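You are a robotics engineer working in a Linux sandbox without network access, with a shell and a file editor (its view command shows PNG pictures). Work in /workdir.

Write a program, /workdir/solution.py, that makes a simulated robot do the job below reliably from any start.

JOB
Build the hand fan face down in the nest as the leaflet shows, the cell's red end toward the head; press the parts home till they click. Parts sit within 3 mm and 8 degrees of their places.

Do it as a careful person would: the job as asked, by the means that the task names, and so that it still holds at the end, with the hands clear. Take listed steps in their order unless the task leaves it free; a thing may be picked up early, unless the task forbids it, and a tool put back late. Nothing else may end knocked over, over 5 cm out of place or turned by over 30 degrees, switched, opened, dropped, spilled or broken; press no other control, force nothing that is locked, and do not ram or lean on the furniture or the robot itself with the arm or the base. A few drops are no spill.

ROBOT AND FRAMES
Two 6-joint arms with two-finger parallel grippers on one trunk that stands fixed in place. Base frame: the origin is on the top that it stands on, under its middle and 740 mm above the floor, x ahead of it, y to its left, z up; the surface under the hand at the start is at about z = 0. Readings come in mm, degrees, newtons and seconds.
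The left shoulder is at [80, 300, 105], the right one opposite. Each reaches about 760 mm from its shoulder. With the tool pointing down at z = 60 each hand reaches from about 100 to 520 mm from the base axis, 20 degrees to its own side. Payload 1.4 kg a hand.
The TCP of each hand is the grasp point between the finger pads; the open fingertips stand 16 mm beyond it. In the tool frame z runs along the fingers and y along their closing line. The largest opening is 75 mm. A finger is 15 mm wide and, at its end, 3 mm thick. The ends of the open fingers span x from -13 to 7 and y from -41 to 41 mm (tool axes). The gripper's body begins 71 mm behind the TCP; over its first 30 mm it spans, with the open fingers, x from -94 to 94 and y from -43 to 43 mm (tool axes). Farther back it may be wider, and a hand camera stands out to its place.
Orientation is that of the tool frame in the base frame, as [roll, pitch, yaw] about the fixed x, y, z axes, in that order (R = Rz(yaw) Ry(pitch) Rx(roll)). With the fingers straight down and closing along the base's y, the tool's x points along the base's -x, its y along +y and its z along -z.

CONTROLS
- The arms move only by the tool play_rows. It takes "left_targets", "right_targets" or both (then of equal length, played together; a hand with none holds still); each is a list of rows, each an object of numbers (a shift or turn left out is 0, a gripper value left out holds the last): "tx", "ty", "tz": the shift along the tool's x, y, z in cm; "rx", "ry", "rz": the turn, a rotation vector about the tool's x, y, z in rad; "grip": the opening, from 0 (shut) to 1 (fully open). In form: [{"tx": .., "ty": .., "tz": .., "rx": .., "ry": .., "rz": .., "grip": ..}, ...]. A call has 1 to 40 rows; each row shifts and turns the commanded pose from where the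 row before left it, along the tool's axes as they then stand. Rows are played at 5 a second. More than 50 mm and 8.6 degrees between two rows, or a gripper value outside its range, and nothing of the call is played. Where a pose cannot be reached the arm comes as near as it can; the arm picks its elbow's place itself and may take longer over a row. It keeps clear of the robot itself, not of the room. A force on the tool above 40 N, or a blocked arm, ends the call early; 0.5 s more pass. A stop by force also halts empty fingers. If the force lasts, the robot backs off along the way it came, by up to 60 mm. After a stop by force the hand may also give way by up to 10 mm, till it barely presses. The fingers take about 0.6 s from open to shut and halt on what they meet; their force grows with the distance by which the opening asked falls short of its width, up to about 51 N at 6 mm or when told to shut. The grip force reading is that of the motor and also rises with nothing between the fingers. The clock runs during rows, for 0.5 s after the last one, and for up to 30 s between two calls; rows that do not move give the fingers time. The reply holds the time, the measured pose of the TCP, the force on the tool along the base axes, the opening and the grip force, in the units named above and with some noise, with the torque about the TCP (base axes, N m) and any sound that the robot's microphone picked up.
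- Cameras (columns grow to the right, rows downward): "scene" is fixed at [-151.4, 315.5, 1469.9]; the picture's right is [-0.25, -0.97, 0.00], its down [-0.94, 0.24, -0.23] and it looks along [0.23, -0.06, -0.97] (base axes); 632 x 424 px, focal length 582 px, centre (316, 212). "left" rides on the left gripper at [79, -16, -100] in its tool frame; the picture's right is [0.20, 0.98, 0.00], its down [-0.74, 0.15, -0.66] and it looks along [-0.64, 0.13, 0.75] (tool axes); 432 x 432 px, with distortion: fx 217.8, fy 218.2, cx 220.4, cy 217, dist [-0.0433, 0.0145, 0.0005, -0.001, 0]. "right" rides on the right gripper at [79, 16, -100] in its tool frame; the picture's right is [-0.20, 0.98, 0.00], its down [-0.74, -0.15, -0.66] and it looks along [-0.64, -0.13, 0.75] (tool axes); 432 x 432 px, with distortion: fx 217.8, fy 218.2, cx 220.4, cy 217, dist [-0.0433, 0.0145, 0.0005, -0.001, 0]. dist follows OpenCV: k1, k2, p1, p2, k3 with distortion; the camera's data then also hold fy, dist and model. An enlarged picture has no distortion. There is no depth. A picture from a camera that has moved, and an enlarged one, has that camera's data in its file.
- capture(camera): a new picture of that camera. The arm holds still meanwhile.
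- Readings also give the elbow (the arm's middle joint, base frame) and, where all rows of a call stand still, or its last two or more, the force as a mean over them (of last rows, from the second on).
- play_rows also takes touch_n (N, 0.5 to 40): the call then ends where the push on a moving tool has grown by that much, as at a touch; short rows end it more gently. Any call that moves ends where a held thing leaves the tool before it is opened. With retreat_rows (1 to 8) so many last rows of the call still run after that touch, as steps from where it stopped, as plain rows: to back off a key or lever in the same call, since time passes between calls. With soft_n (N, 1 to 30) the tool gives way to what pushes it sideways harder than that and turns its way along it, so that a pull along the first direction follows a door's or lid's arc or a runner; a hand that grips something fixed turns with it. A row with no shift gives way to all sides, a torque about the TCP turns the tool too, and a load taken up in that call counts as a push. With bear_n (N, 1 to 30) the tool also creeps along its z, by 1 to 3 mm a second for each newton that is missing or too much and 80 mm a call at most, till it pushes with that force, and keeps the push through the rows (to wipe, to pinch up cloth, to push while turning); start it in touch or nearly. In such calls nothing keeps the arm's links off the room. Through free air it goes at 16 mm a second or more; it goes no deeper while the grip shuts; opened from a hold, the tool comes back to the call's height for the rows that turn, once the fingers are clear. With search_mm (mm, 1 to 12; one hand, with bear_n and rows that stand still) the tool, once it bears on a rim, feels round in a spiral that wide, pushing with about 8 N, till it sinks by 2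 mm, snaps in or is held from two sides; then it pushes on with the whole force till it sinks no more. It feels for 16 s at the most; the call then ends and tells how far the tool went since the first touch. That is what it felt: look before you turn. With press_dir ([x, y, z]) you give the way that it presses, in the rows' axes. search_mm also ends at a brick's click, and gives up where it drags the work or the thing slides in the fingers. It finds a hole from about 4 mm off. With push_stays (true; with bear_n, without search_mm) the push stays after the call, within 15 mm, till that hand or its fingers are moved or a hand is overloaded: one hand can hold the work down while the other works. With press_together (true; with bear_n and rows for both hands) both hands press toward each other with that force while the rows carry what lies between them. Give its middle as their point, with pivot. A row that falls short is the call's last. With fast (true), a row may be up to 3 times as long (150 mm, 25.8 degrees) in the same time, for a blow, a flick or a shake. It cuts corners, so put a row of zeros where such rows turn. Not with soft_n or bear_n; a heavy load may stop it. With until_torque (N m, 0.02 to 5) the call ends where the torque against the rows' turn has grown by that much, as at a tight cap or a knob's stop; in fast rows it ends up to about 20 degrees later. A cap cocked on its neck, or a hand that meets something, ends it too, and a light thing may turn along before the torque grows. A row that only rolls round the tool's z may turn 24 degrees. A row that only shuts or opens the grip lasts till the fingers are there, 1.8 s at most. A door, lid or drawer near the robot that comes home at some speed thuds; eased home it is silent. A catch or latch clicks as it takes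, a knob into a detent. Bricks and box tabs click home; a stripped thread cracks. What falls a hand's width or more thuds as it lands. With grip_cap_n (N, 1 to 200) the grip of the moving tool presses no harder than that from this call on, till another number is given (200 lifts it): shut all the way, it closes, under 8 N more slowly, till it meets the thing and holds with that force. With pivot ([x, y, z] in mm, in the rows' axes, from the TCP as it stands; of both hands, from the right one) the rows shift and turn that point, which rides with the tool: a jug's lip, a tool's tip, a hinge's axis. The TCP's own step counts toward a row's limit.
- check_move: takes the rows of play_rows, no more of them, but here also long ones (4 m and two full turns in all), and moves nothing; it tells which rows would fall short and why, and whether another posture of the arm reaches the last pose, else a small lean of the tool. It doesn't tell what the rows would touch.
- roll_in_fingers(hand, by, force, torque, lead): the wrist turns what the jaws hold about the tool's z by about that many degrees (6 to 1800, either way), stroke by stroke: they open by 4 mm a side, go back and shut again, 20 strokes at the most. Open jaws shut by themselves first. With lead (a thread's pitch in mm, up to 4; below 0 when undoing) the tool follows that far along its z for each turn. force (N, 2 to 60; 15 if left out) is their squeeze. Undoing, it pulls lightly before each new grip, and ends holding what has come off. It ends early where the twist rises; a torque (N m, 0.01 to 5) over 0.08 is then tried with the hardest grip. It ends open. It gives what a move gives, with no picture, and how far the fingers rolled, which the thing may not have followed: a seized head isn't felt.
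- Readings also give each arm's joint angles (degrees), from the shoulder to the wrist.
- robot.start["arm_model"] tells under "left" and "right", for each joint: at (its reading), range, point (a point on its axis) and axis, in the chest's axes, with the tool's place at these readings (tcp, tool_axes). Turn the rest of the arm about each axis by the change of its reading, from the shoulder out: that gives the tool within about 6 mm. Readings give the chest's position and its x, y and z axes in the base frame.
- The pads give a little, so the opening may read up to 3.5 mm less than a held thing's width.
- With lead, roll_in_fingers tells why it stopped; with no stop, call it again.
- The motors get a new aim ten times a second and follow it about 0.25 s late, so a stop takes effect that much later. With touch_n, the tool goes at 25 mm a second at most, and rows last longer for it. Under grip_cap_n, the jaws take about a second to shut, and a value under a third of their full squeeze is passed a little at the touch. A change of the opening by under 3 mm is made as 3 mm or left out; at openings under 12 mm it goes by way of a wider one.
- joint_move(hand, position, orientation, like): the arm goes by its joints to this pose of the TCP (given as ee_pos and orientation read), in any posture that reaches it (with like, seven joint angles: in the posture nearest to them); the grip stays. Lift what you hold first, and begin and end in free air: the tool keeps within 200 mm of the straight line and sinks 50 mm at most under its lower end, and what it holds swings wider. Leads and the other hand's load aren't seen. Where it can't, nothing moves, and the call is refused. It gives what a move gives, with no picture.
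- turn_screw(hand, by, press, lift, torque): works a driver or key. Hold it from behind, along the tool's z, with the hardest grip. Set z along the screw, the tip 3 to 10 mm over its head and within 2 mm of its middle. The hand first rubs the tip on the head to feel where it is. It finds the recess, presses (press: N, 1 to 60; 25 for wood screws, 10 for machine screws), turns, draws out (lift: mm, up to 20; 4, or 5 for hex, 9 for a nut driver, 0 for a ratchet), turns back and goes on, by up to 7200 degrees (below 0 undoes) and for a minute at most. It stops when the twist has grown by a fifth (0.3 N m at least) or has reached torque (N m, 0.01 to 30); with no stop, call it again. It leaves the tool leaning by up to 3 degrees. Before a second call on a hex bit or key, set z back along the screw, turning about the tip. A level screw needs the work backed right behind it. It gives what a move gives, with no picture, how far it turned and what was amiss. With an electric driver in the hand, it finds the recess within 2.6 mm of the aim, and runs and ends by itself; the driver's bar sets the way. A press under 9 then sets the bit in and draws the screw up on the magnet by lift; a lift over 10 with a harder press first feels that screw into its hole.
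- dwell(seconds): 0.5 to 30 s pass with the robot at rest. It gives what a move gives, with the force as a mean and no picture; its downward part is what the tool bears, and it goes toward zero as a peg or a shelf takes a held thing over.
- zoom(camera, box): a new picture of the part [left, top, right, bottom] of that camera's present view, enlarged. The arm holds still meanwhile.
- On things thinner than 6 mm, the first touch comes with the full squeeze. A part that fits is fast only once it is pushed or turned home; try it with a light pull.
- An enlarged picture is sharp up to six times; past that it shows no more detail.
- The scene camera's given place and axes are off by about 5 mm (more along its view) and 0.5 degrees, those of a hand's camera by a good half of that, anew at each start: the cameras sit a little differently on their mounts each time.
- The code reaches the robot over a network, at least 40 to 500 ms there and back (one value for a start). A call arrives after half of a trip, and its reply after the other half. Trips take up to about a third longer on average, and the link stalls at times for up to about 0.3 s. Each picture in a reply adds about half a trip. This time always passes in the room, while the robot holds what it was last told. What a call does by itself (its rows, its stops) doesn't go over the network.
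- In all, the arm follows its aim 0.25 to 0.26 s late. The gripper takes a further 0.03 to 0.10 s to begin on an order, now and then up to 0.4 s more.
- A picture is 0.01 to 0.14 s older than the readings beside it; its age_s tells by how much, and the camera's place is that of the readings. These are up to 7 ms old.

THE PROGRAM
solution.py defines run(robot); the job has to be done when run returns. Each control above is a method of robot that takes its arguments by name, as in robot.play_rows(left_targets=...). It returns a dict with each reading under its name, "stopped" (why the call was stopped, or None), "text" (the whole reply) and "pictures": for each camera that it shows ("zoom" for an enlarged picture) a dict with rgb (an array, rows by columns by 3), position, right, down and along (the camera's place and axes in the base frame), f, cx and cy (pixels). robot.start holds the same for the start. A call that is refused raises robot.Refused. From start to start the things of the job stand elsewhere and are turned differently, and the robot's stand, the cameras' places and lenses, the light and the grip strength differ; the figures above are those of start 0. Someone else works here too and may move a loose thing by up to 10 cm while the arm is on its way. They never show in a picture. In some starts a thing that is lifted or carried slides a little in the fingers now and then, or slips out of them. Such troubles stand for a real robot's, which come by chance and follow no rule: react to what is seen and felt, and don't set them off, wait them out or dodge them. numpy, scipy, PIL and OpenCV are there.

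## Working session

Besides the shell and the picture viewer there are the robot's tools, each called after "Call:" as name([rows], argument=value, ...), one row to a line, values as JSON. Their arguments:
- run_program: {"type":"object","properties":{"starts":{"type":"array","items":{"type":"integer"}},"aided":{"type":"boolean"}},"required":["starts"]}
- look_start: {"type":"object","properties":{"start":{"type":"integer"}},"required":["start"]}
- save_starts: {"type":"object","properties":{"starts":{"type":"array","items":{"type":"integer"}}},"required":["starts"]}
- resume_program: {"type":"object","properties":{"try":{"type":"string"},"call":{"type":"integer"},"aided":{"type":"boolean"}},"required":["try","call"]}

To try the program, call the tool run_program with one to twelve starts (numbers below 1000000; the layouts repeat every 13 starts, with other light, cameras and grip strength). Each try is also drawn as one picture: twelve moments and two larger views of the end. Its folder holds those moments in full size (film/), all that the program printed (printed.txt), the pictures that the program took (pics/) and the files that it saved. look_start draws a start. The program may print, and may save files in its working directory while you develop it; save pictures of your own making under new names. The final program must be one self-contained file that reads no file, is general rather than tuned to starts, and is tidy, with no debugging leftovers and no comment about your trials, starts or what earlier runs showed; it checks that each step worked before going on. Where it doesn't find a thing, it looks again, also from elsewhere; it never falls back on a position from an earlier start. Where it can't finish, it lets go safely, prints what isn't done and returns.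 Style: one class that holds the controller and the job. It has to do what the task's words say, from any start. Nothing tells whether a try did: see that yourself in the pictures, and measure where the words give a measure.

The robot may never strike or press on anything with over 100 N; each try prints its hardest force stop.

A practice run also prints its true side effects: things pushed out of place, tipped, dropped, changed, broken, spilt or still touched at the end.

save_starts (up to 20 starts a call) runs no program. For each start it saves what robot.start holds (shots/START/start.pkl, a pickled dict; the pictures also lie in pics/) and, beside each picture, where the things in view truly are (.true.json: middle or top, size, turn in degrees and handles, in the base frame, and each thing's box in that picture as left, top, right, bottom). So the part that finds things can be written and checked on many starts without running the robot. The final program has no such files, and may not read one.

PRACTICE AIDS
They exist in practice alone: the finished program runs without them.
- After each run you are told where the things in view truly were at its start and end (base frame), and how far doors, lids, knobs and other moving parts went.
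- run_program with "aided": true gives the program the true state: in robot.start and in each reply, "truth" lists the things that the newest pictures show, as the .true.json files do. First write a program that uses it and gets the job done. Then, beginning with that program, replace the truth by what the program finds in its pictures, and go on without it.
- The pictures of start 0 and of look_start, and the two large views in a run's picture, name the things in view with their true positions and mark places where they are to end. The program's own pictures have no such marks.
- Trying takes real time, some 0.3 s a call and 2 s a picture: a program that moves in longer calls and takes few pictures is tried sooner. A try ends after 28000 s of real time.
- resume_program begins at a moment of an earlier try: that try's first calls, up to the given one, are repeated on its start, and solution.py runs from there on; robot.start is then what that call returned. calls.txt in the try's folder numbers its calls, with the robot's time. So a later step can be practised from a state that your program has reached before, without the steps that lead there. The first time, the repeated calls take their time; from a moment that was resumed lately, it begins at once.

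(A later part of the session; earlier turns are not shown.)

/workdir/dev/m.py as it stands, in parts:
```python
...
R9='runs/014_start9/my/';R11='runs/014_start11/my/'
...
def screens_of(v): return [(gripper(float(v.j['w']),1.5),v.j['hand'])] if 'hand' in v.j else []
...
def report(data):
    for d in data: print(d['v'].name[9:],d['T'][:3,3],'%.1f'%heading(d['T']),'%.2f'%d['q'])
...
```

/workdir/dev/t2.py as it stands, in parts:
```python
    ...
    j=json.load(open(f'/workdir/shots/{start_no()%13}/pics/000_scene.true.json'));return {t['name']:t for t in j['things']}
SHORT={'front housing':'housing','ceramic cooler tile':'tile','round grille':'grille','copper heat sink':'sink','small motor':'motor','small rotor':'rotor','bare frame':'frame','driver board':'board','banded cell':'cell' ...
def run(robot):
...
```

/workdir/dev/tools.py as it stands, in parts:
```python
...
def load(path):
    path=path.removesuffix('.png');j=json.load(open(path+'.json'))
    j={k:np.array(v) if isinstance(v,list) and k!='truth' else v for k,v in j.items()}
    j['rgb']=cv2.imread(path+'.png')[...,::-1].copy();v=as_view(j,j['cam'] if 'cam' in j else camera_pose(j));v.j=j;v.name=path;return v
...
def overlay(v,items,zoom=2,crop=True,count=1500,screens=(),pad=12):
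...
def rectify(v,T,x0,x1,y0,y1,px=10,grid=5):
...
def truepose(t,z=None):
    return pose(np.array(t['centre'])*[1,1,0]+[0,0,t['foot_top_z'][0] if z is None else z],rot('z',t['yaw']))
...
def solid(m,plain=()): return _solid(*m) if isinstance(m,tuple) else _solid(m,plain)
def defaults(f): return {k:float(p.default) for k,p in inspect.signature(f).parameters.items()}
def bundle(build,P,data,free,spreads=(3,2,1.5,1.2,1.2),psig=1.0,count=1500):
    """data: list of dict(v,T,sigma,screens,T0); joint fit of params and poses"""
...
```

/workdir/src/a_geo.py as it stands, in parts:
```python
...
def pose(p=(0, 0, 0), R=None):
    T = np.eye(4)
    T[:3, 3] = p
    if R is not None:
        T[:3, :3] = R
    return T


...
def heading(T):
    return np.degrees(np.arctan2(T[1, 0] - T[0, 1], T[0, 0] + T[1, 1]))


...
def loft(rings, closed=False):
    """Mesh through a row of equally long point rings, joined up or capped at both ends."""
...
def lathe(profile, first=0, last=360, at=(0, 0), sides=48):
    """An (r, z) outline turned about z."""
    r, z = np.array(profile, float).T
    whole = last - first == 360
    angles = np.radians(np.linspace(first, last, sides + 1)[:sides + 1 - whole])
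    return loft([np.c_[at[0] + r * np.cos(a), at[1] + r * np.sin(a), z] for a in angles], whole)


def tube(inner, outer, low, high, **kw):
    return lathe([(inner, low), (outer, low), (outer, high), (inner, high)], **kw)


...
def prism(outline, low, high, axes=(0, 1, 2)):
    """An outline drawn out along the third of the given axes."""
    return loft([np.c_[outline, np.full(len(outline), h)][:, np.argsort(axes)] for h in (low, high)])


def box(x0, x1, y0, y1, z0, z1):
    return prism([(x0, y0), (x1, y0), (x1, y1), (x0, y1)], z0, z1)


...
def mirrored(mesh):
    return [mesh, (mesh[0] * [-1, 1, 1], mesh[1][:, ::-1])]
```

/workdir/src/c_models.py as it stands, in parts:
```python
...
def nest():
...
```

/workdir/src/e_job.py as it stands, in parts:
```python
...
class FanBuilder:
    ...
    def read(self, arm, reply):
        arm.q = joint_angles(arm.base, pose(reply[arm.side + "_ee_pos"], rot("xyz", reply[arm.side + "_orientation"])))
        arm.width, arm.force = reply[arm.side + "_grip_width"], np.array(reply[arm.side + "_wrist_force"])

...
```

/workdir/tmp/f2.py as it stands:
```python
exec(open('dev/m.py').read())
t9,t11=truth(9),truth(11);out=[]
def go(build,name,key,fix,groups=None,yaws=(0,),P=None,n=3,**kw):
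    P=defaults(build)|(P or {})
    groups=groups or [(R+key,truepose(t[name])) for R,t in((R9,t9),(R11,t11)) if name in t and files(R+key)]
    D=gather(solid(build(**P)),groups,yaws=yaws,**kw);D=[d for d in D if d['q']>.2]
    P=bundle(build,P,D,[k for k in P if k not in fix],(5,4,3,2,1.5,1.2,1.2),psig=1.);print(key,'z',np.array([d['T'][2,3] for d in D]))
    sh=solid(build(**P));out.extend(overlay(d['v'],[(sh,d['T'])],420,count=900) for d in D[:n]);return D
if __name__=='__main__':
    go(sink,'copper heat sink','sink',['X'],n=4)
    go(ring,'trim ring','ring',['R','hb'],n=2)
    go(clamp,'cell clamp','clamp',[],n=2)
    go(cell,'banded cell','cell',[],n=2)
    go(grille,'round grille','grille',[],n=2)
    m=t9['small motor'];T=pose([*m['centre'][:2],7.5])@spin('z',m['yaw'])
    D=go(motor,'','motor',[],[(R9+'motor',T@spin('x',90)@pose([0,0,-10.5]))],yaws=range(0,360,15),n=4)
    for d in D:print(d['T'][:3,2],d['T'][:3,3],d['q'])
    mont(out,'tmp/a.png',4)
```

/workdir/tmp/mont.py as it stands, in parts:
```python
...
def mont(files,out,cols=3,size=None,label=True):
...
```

View /workdir/tmp/a.png

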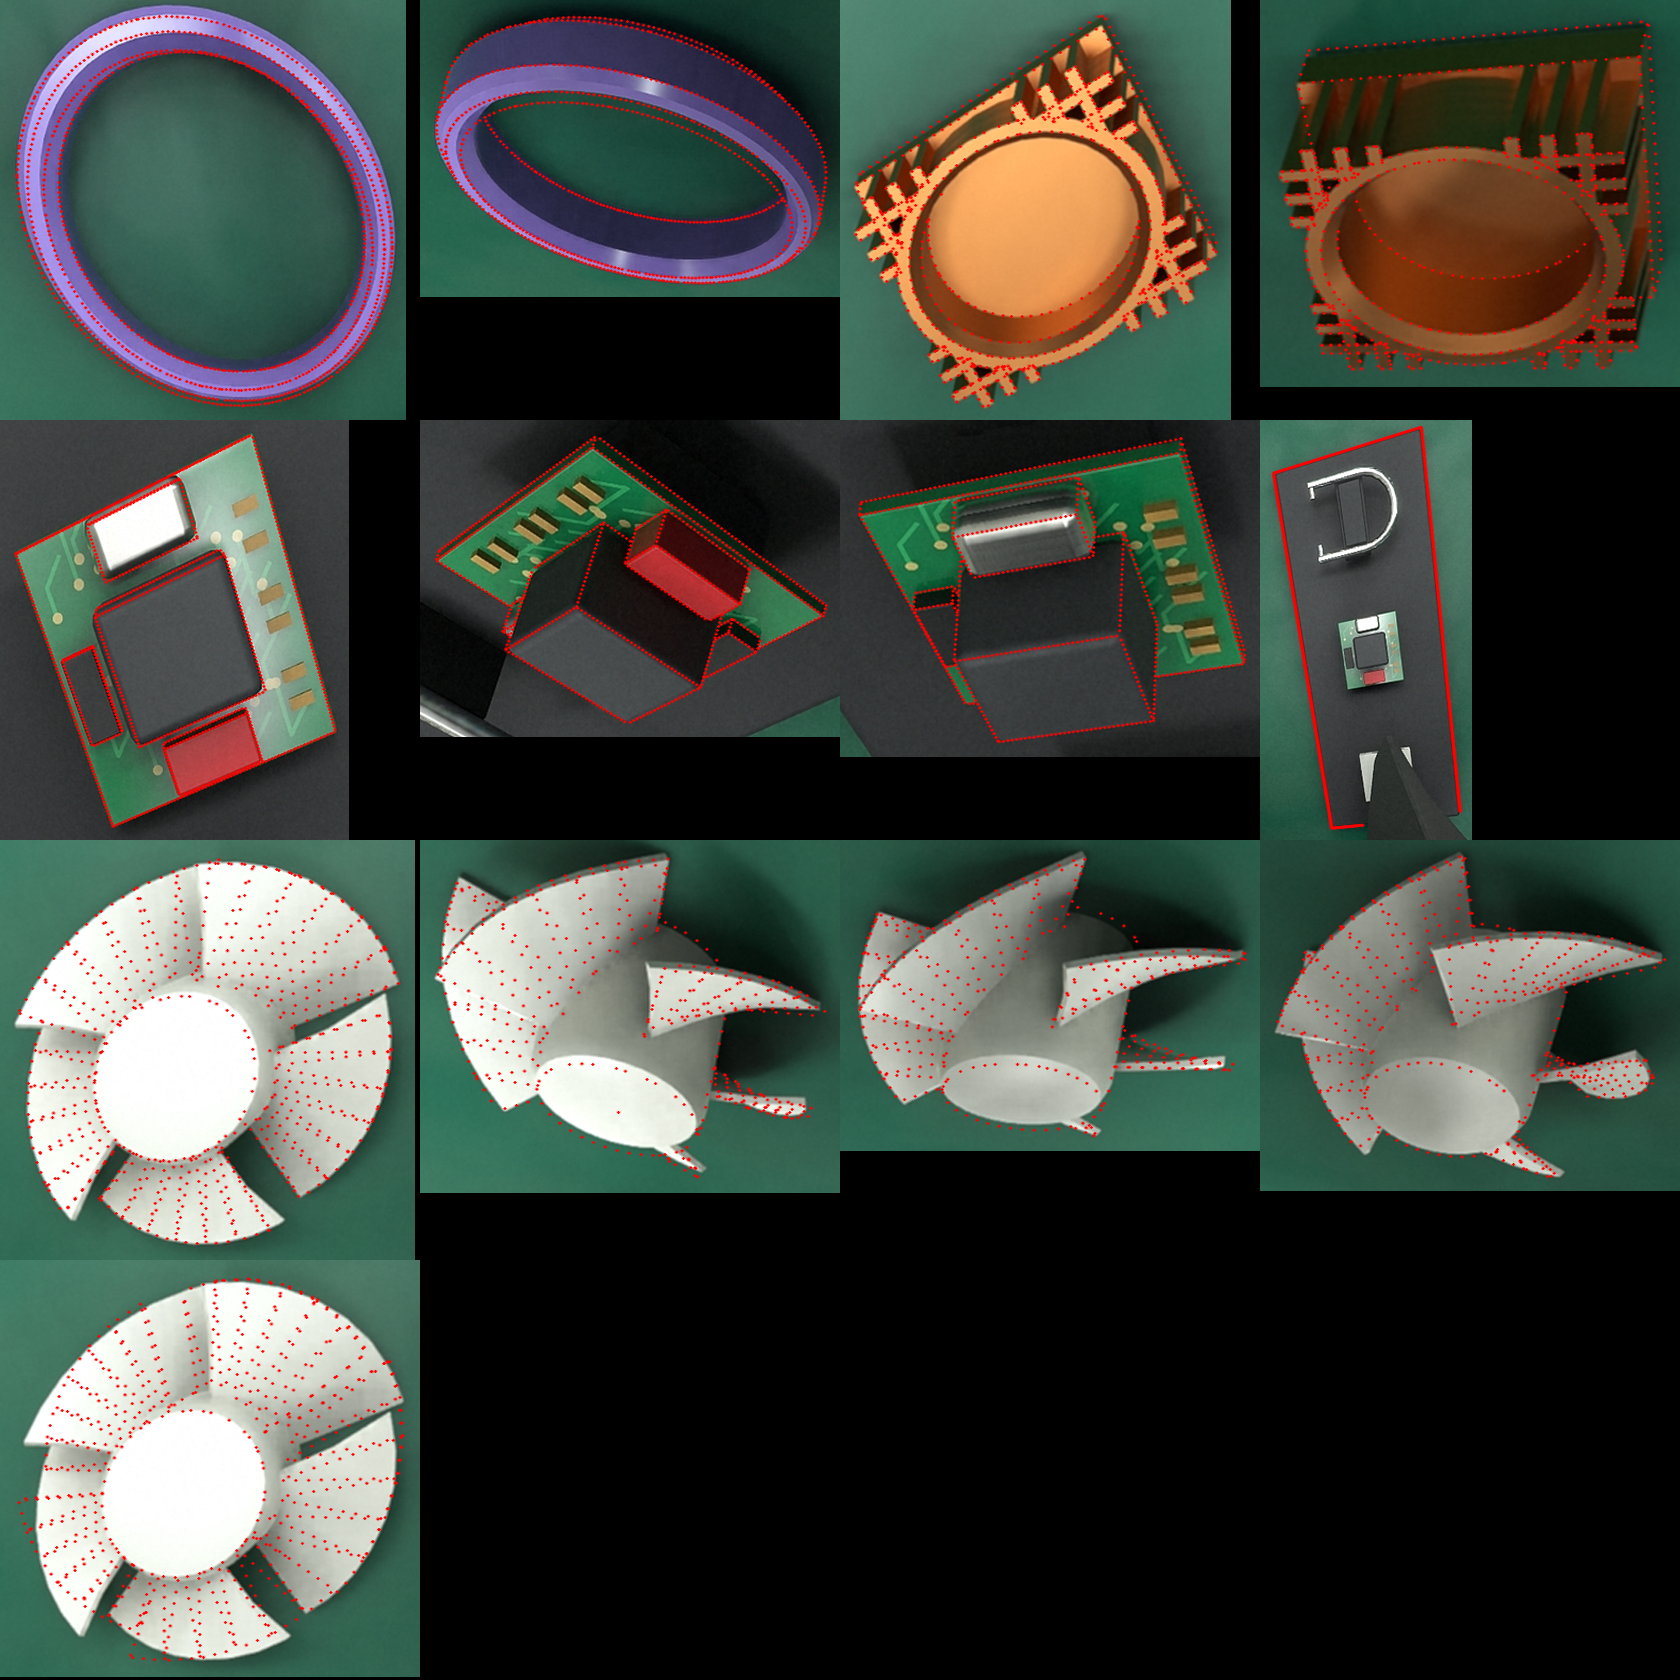

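```bash
cd /workdir && cat >> dev/m.py <<'E'
def rotor(rh=8.5,hh=14.5,rt=8,H=16.5,R=19.4,z0=1.9,z1=12.6,span=67.5,t=.35,ph=0,sw=-1.5,rb=8.7,zb=0.3):
    def blade(a0):
        rings=[]
        for s in np.linspace(0,1,7):
            z=z0+(z1-z0)*s;a=np.radians(a0+ph+span*s)
            rings.append([(r*np.cos(a+np.radians(d)),r*np.sin(a+np.radians(d)),z+e) for r,d,e in((8.3,sw,-t),(12.5,sw/2,-t),(R,0,-t),(R,0,t),(12.5,sw/2,t),(8.3,sw,t))])
        return loft(rings)
    return [lathe([(.01,zb),(rb,zb),(rh,hh),(rt,H),(.01,H)],sides=32)]+[blade(72*k) for k in range(5)]
def ring(R=29.5,H=11,ri=24.6,hi=9,rt=27.3,hc=8.9,hb=2.5,rb=27,h0=1):
    return [lathe([(ri,h0),(rb,h0),(rb,hb),(R,hb),(R,hc),(rt,H),(ri,hi)])]
E
cat > tmp/f3.py <<'E'
exec(open('tmp/f2.py').read().split("if __name__")[0])
D=go(ring,'trim ring','ring',['R','H'],n=0,sigma=(3,3,2.5,.4,.4,4))
for k in(1,4,7,8):out.append(overlay(D[k]['v'],[(solid(ring()),D[k]['T'])],840,count=100))
mont(out,'tmp/b.png',2);out.clear()
D=go(rotor,'small rotor','rotor',['ph','z0'],n=4,yaws=range(0,72,5));print([round(heading(d['T'])%72,1) for d in D])
mont(out,'tmp/a.png',4)
E
time python3 tmp/f3.py
```

```text
ri=24.31, hi=8.37, rt=26.33, hc=9.75, hb=3.60, rb=25.21(±0.13), h0=0.43,
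q [0.41 0.69 0.75 0.68 0.68 0.76 0.74 0.64 0.66 0.68 0.72 0.69]
ring z [ 8.31  0.74  0.3  -0.43  0.14  0.03  1.14  1.16  2.19  1.75  1.8   1.36]
rh=8.96, hh=14.37(±0.19), rt=8.22, H=16.59, R=19.23(±0.08), z1=12.99, span=68.75(±0.09), t=0.27, sw=-2.44(±0.19), rb=8.99, zb=0.85,
q [0.69 0.59 0.57 0.55 0.64 0.6 ]
rotor z [-2.14 -2.16 -0.78 -1.59 -1.17 -1.24]
[np.float64(46.2), np.float64(45.7), np.float64(46.2), np.float64(46.0), np.float64(45.8), np.float64(46.2)]
real	0m5.147s
user	0m9.479s
sys	0m0.554s
```

View /workdir/tmp/b.png

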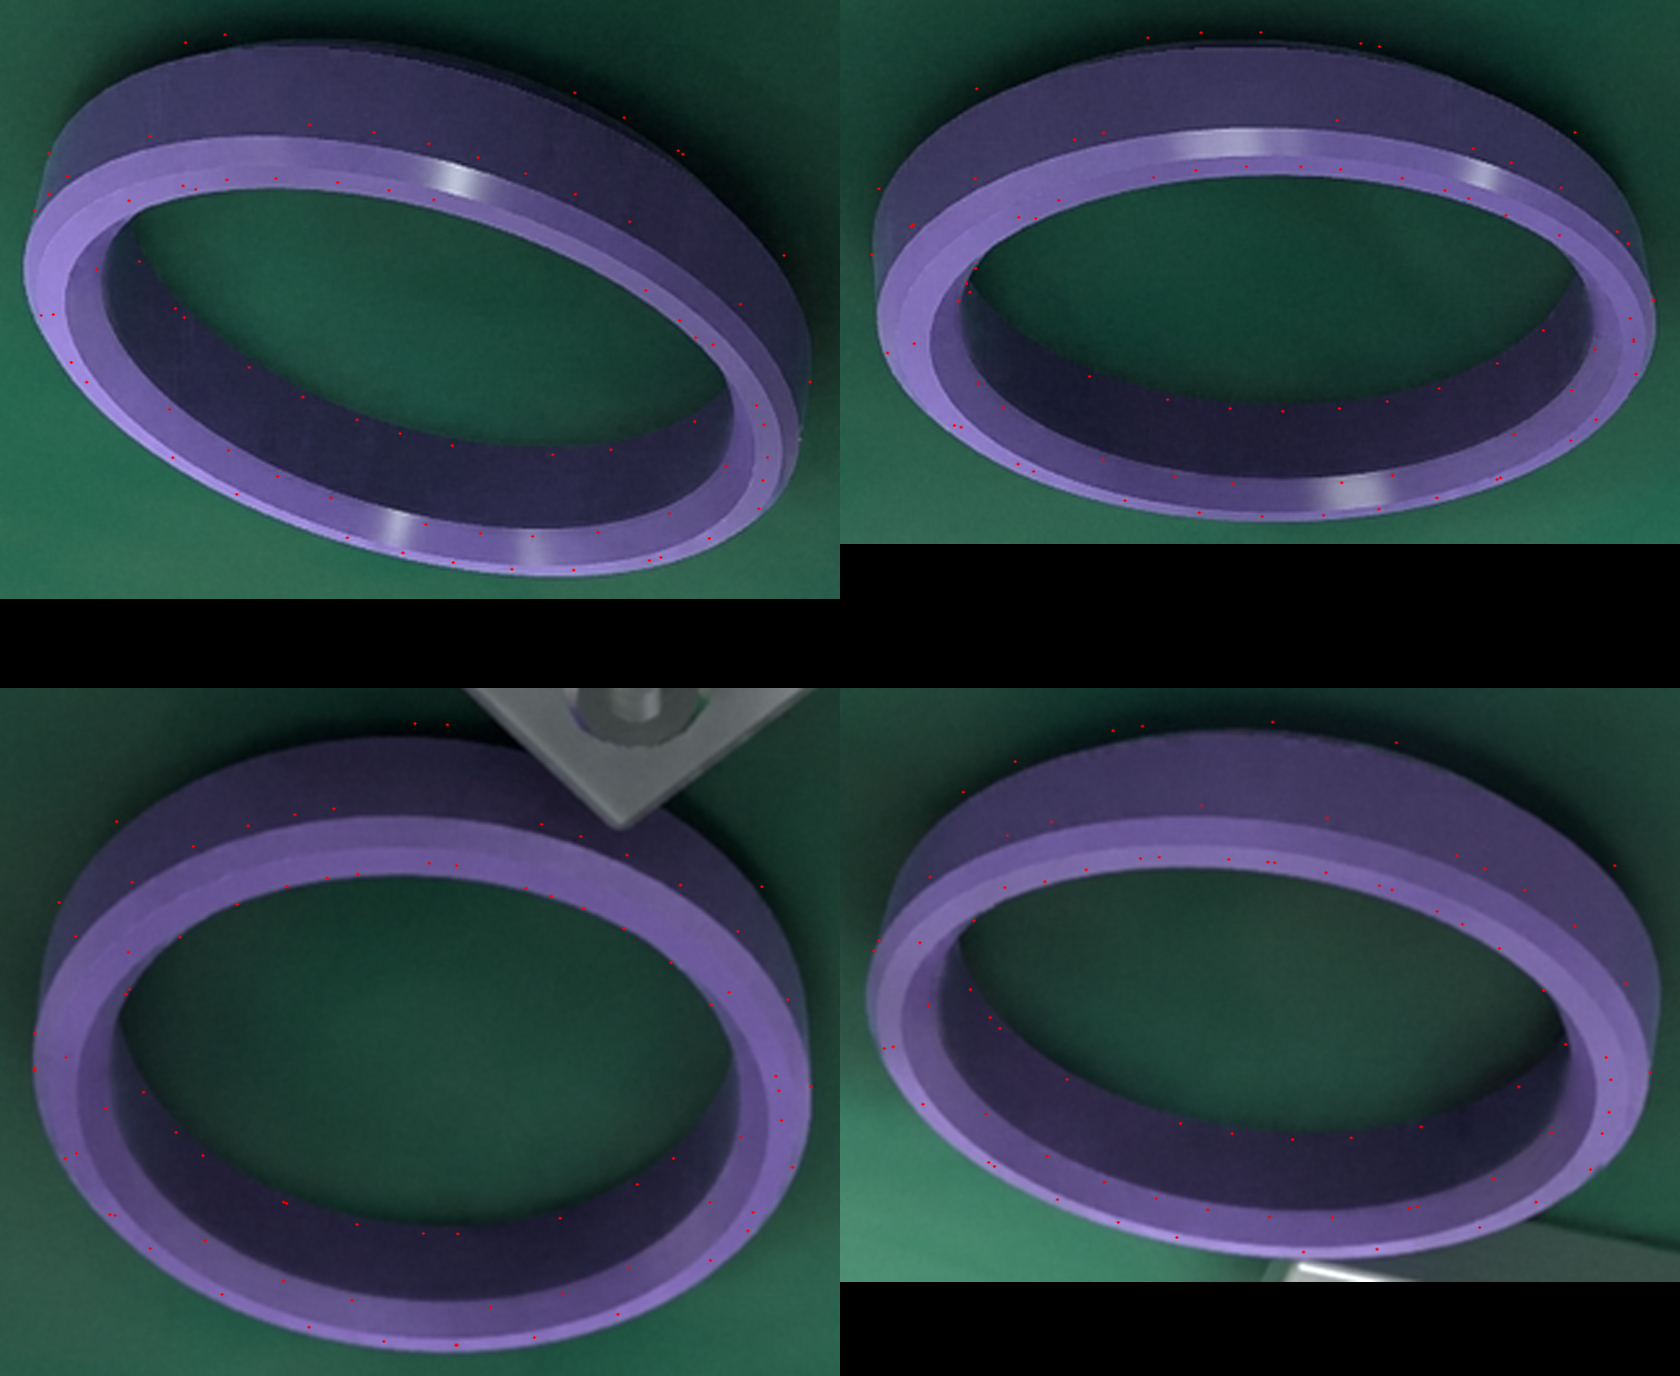

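```bash
cd /workdir && cat >> dev/m.py <<'E'
def ring(R=29.5,H=11,ri=24.3,hi=8.4,rt=26.3,ro=28.2,hc=9.7,hb=3.6,rb=26,h0=0.2):
    return [lathe([(ri,h0),(rb,h0),(rb,hb),(R,hb),(R,hc),(ro,H),(rt,H),(ri,hi)])]
def frame0(R=27,ri=23,z0=9,H=17,X=17,xi=15,h=13,y0=-130,hb=3):
    return [tube(ri,R,z0,H),*mirrored(box(xi,X,y0,-22,hb,h))]
E
cat > tmp/f3.py <<'E'
exec(open('tmp/f2.py').read().split("if __name__")[0])
D=go(ring,'trim ring','ring',['R','H','h0'],n=0,sigma=(3,3,1.5,.4,.4,4))
T9=truepose(t9['bare frame'])@pose([0,51.5,0])
D=go(frame0,'','frame',['H'],[(R9+'framea',T9),(R9+'frameb',T9)],n=9,sigma=(3,3,2,1,1,3),cell=1,yaws=(-2,0,2));report(D)
mont(out,'tmp/a.png',5);pickle.dump([(d['v'].name,d['T']) for d in D],open('tmp/frame.pk','wb'))
mont([R11+f'frame{k}.png' for k in('a0','a1','a2','b0','b1','b2')],'tmp/b.png',6,280)
E
time python3 tmp/f3.py
```

```text
ri=24.33, hi=8.30, rt=26.32, ro=28.41, hc=9.74, hb=3.58, rb=26.03,
q [0.72 0.71 0.78 0.69 0.69 0.72 0.72 0.64 0.69 0.7  0.7  0.69]
ring z [ 0.54  0.74  0.28 -0.44  0.13  0.06  1.17  1.15  2.19  1.74  1.86  1.35]
R=26.49, ri=23.12, z0=8.97, X=17.17, xi=15.38, h=12.89, y0=-130.36(±0.41), hb=4.57,
q [0.7  0.72 0.7  0.64 0.59 0.71 0.58 0.69 0.71]
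frame z [ 0.76  0.75  1.35  1.03  1.25 -0.46  0.25  1.68  0.36]
start9/my/framea0 [191.86 134.64   0.76] -91.8 0.70
start9/my/framea1 [193.5  136.9    0.75] -91.6 0.72
start9/my/framea2 [193.   134.19   1.35] -91.6 0.70
start9/my/framea3 [190.01 137.19   1.03] -91.3 0.64
start9/my/framea4 [192.09 135.69   1.25] -90.8 0.59
start9/my/frameb0 [193.57 134.09  -0.46] -91.4 0.71
start9/my/frameb1 [191.43 134.43   0.25] -91.3 0.58
start9/my/frameb2 [192.58 134.56   1.68] -91.7 0.69
start9/my/frameb3 [191.75 133.04   0.36] -91.4 0.71
real	0m6.070s
user	0m11.063s
sys	0m0.764s
```

View /workdir/tmp/a.png

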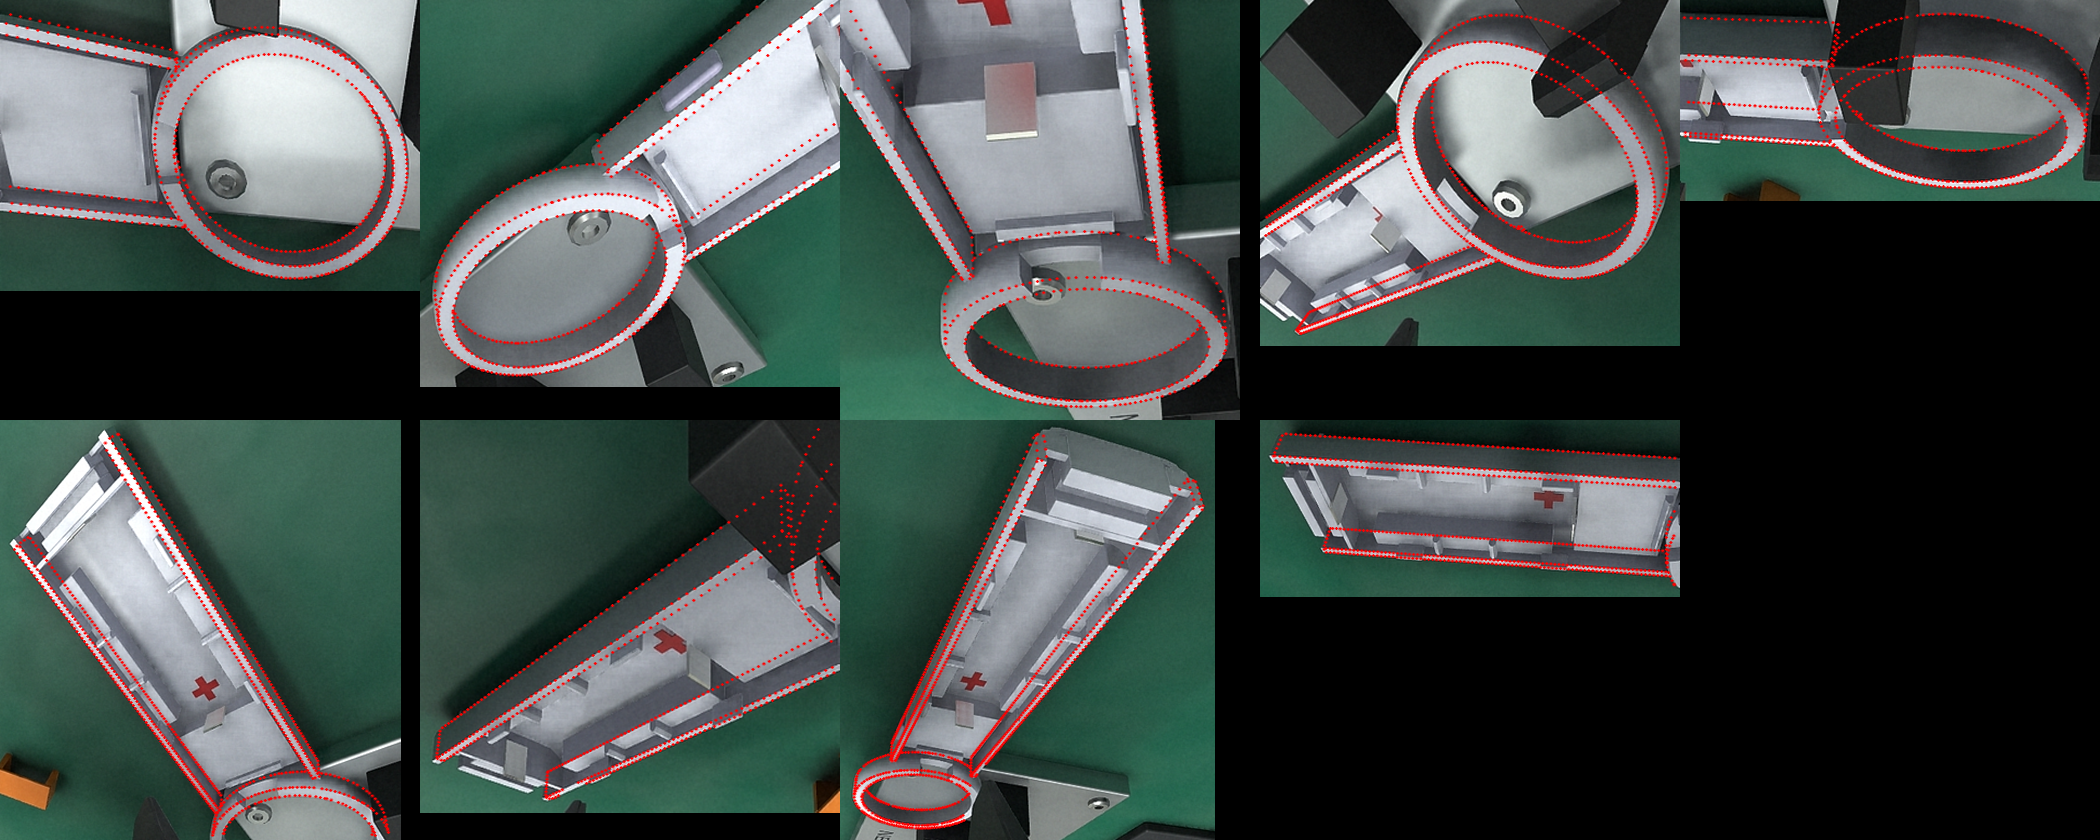

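```bash
cd /workdir && cat > tmp/f4.py <<'E'
exec(open('dev/m.py').read())
D={n[-11:-4]:(load(n),T) for n,T in pickle.load(open('tmp/frame.pk','rb'))}
out=[]
for k,z in(('frameb0',13),('frameb0',8),('frameb2',13),('frameb3',13),('frameb1',13)):
    v,T=D[k];out.append(rectify(v,T@pose([0,0,z]),-22,22,-134,-20,9,5))
cv2.imwrite('tmp/a.png',np.hstack(out))
E
python3 tmp/f4.py
```

```text
Traceback (most recent call last):
  File "/workdir/tmp/f4.py", line 5, in <module>
    v,T=D[k];out.append(rectify(v,T@pose([0,0,z]),-22,22,-134,-20,9,5))
        ~^^^
KeyError: 'frameb0'
```

View /workdir/tmp/a.png

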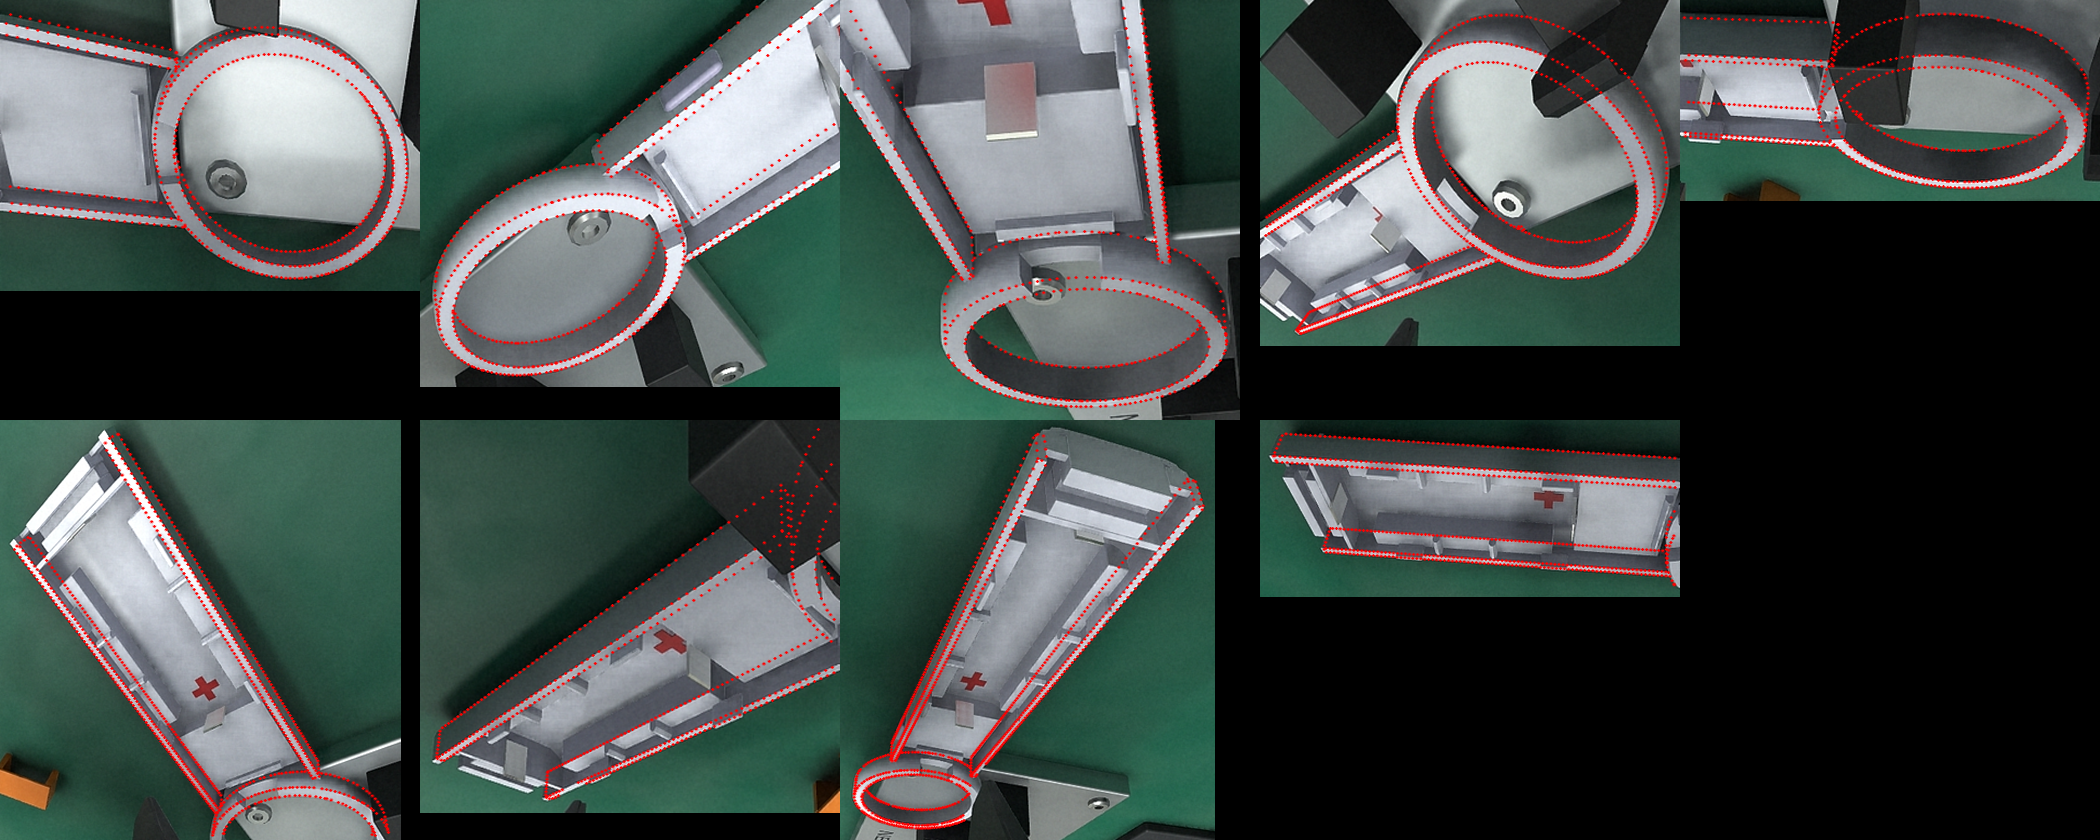

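```bash
cd /workdir && sed -i 's/n\[-11:-4\]/n[-7:]/' tmp/f4.py && python3 tmp/f4.py && echo ok
```

```text
ok
```

View /workdir/tmp/a.png

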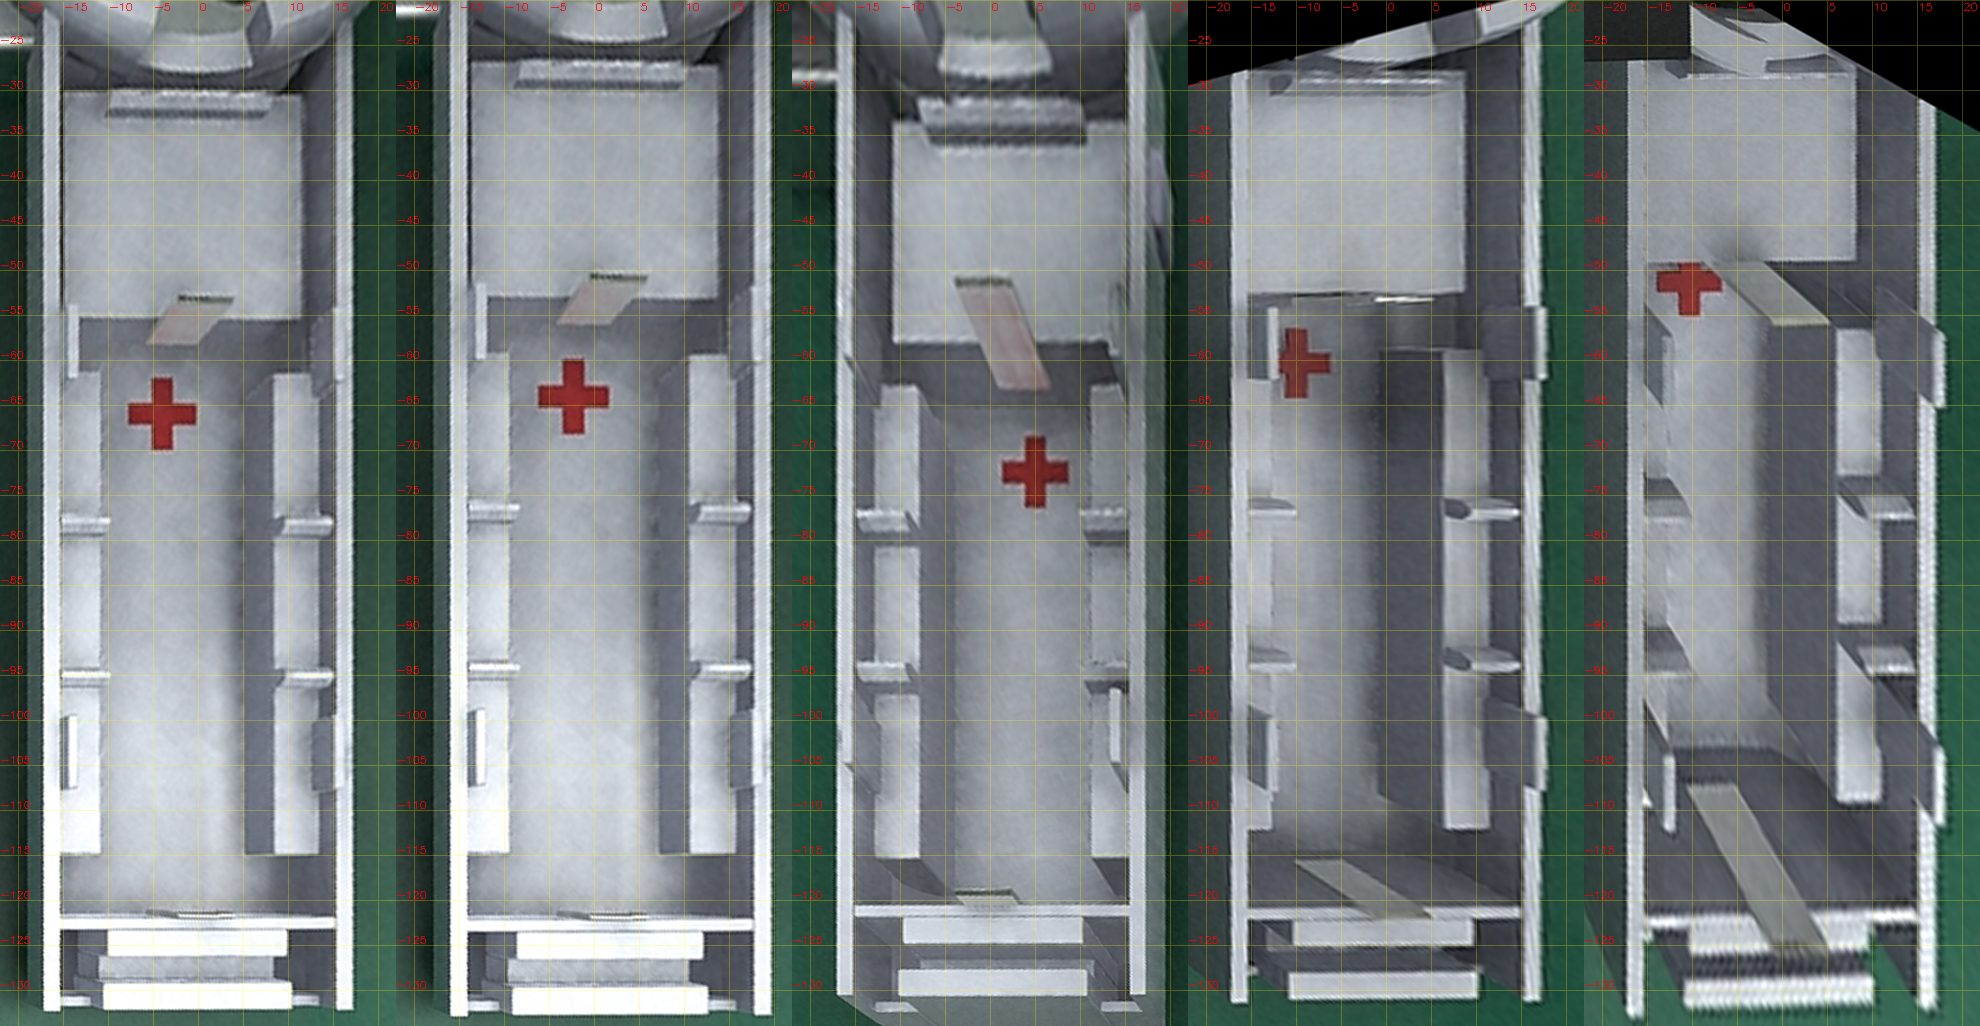

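```bash
cd /workdir && cat >> dev/m.py <<'E'
def frame(R=27,Rt=26.2,hR=14,ri=23.1,z0=9,H=17,an=13,hn=12,X=17.1,xi=15.4,h=13,y0=-130.4,hb=4.5,xb=12.5,hf=2,px=13.2,py0=-53,py1=-27.8,ph=8.6,
          bx=9,by0=-29.6,by1=-28.4,bh=11.5,cx=3,cy=-53.6,ch=16,c0=6,rx0=9.6,rx1=14.5,ry0=-113,ry1=-59,rh=9,k0=-77.3,k1=-94.3,kt=.6,kh=12,
          tx=14.2,t0=-58,t1=-103,tl=4,th=16,wy=-121.2,sx=10,s0=-122.4,s1=-125.2,s2=-127.7,sh=12.6,sf=9.5,eh=9,ex=11.5,dy=-120.1,mx=4,my=-62.5,mt=1.1):
    prof=[(ri,z0),(R,z0),(R,hR),(Rt,H),(ri,H)]
    return [lathe(prof,an-90,270-an,sides=44),tube(ri,R,z0,hn,first=270-an,last=270+an,sides=4),
        *mirrored(prism([(xi,hb),(X,hb),(X,h),(xi,h)],y0,-21.5,(0,2,1))),box(-px,px,py0,py1,hf,ph),box(-bx,bx,by0,by1,ph,bh),
        box(-cx,cx,cy-.3,cy+.3,c0,ch),box(-cx,cx,dy-.3,dy+.3,c0,ch),*mirrored(box(rx0,rx1,ry0,ry1,hf,rh)),
        *[m for k in(k0,k1) for m in mirrored(box(rx0,rx1,k-kt,k+kt,rh,kh))],*[m for t in(t0,t1) for m in mirrored(box(tx,xi,t-tl,t+tl,rh,th))],
        box(-xi,xi,wy-.6,wy+.6,hf,h),box(-sx,sx,s1,s0,sf,sh),box(-sx,sx,y0,s2,sf,sh),box(-mx,mx,my-mt,my+mt,hf,hf+.1),box(-mt,mt,my-mx,my+mx,hf,hf+.1)],[
        prism([(-xb,0),(xb,0),(X-.1,hb),(xi,hb),(xb,hf),(-xb,hf),(-xi,hb),(-X+.1,hb)][i:]+[(-xb,0),(xb,0),(X-.1,hb),(xi,hb),(xb,hf),(-xb,hf),(-xi,hb),(-X+.1,hb)][:i],y0,-25,(0,2,1)) for i in()]+[box(-xi,xi,y0+.1,-25,1,hf-.01),box(-sx+.1,sx-.1,y0+.1,s0,hf,sf)]
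E
cat > tmp/f5.py <<'E'
exec(open('dev/m.py').read())
D=[]
for n,T in pickle.load(open('tmp/frame.pk','rb')):
    v=load(n);v.screens=screens_of(v);D.append(dict(v=v,T=T,sigma=[2,2,1.5,.7,.7,2]))
N=pickle.load(open('runs/014_start9/cal.pk','rb'))['nest'];ns=solid(nest())
for d in D:d['screens']=[(ns,N)]
P=defaults(frame)
P=bundle(frame,P,D,[k for k in P if k not in('H','R','xb')],(4,3,3,2,2,1.5,1.2,1.2),psig=.8,count=3000);report(D)
sh=solid(frame(**P));mont([overlay(D[k]['v'],[(sh,D[k]['T'])],840,count=3500) for k in(2,5,7,8)],'tmp/a.png',2)
pickle.dump(P,open('tmp/frameP.pk','wb'))
E
time python3 tmp/f5.py
```

```text
Rt=26.35, hR=14.24(±0.38), ri=22.99, z0=9.00, an=13.93, hn=11.98, X=17.05, xi=15.27, h=12.97, y0=-130.45(±0.12), hb=4.82, hf=1.95, px=13.49, py0=-52.57, py1=-27.14, ph=8.60, bx=9.05(±0.10), by0=-28.84, by1=-28.83, bh=11.55, cx=3.07, cy=-53.35, ch=15.08, c0=4.83, rx0=9.82, rx1=14.87, ry0=-113.25(±0.11), ry1=-59.16, rh=9.84, k0=-76.86, k1=-93.81(±0.09), kt=0.92, kh=11.87, tx=13.93, t0=-58.17, t1=-102.40(±0.11), tl=3.88, th=15.28, wy=-120.96(±0.11), sx=10.23, s0=-121.92(±0.12), s1=-124.57(±0.12), s2=-127.50(±0.12), sh=12.81, sf=9.10(±0.12), eh=9.00(±0.80), ex=11.50(±0.80), dy=-120.13(±0.12), mx=4.17, my=-60.97, mt=1.28,
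q [0.75 0.72 0.71 0.7  0.67 0.72 0.68 0.71 0.7 ]
start9/my/framea0 [191.76 134.9    1.48] -91.8 0.75
start9/my/framea1 [193.31 136.51   1.14] -91.5 0.72
start9/my/framea2 [192.21 134.35   1.72] -91.6 0.71
start9/my/framea3 [190.45 137.4    1.54] -91.4 0.70
start9/my/framea4 [192.16 136.13   1.48] -91.1 0.67
start9/my/frameb0 [192.12 135.07   1.45] -91.3 0.72
start9/my/frameb1 [191.94 135.77   1.31] -91.3 0.68
start9/my/frameb2 [192.34 134.48   1.82] -91.6 0.71
start9/my/frameb3 [191.99 134.37   1.53] -91.3 0.70
real	0m4.629s
user	0m7.653s
sys	0m1.125s
```

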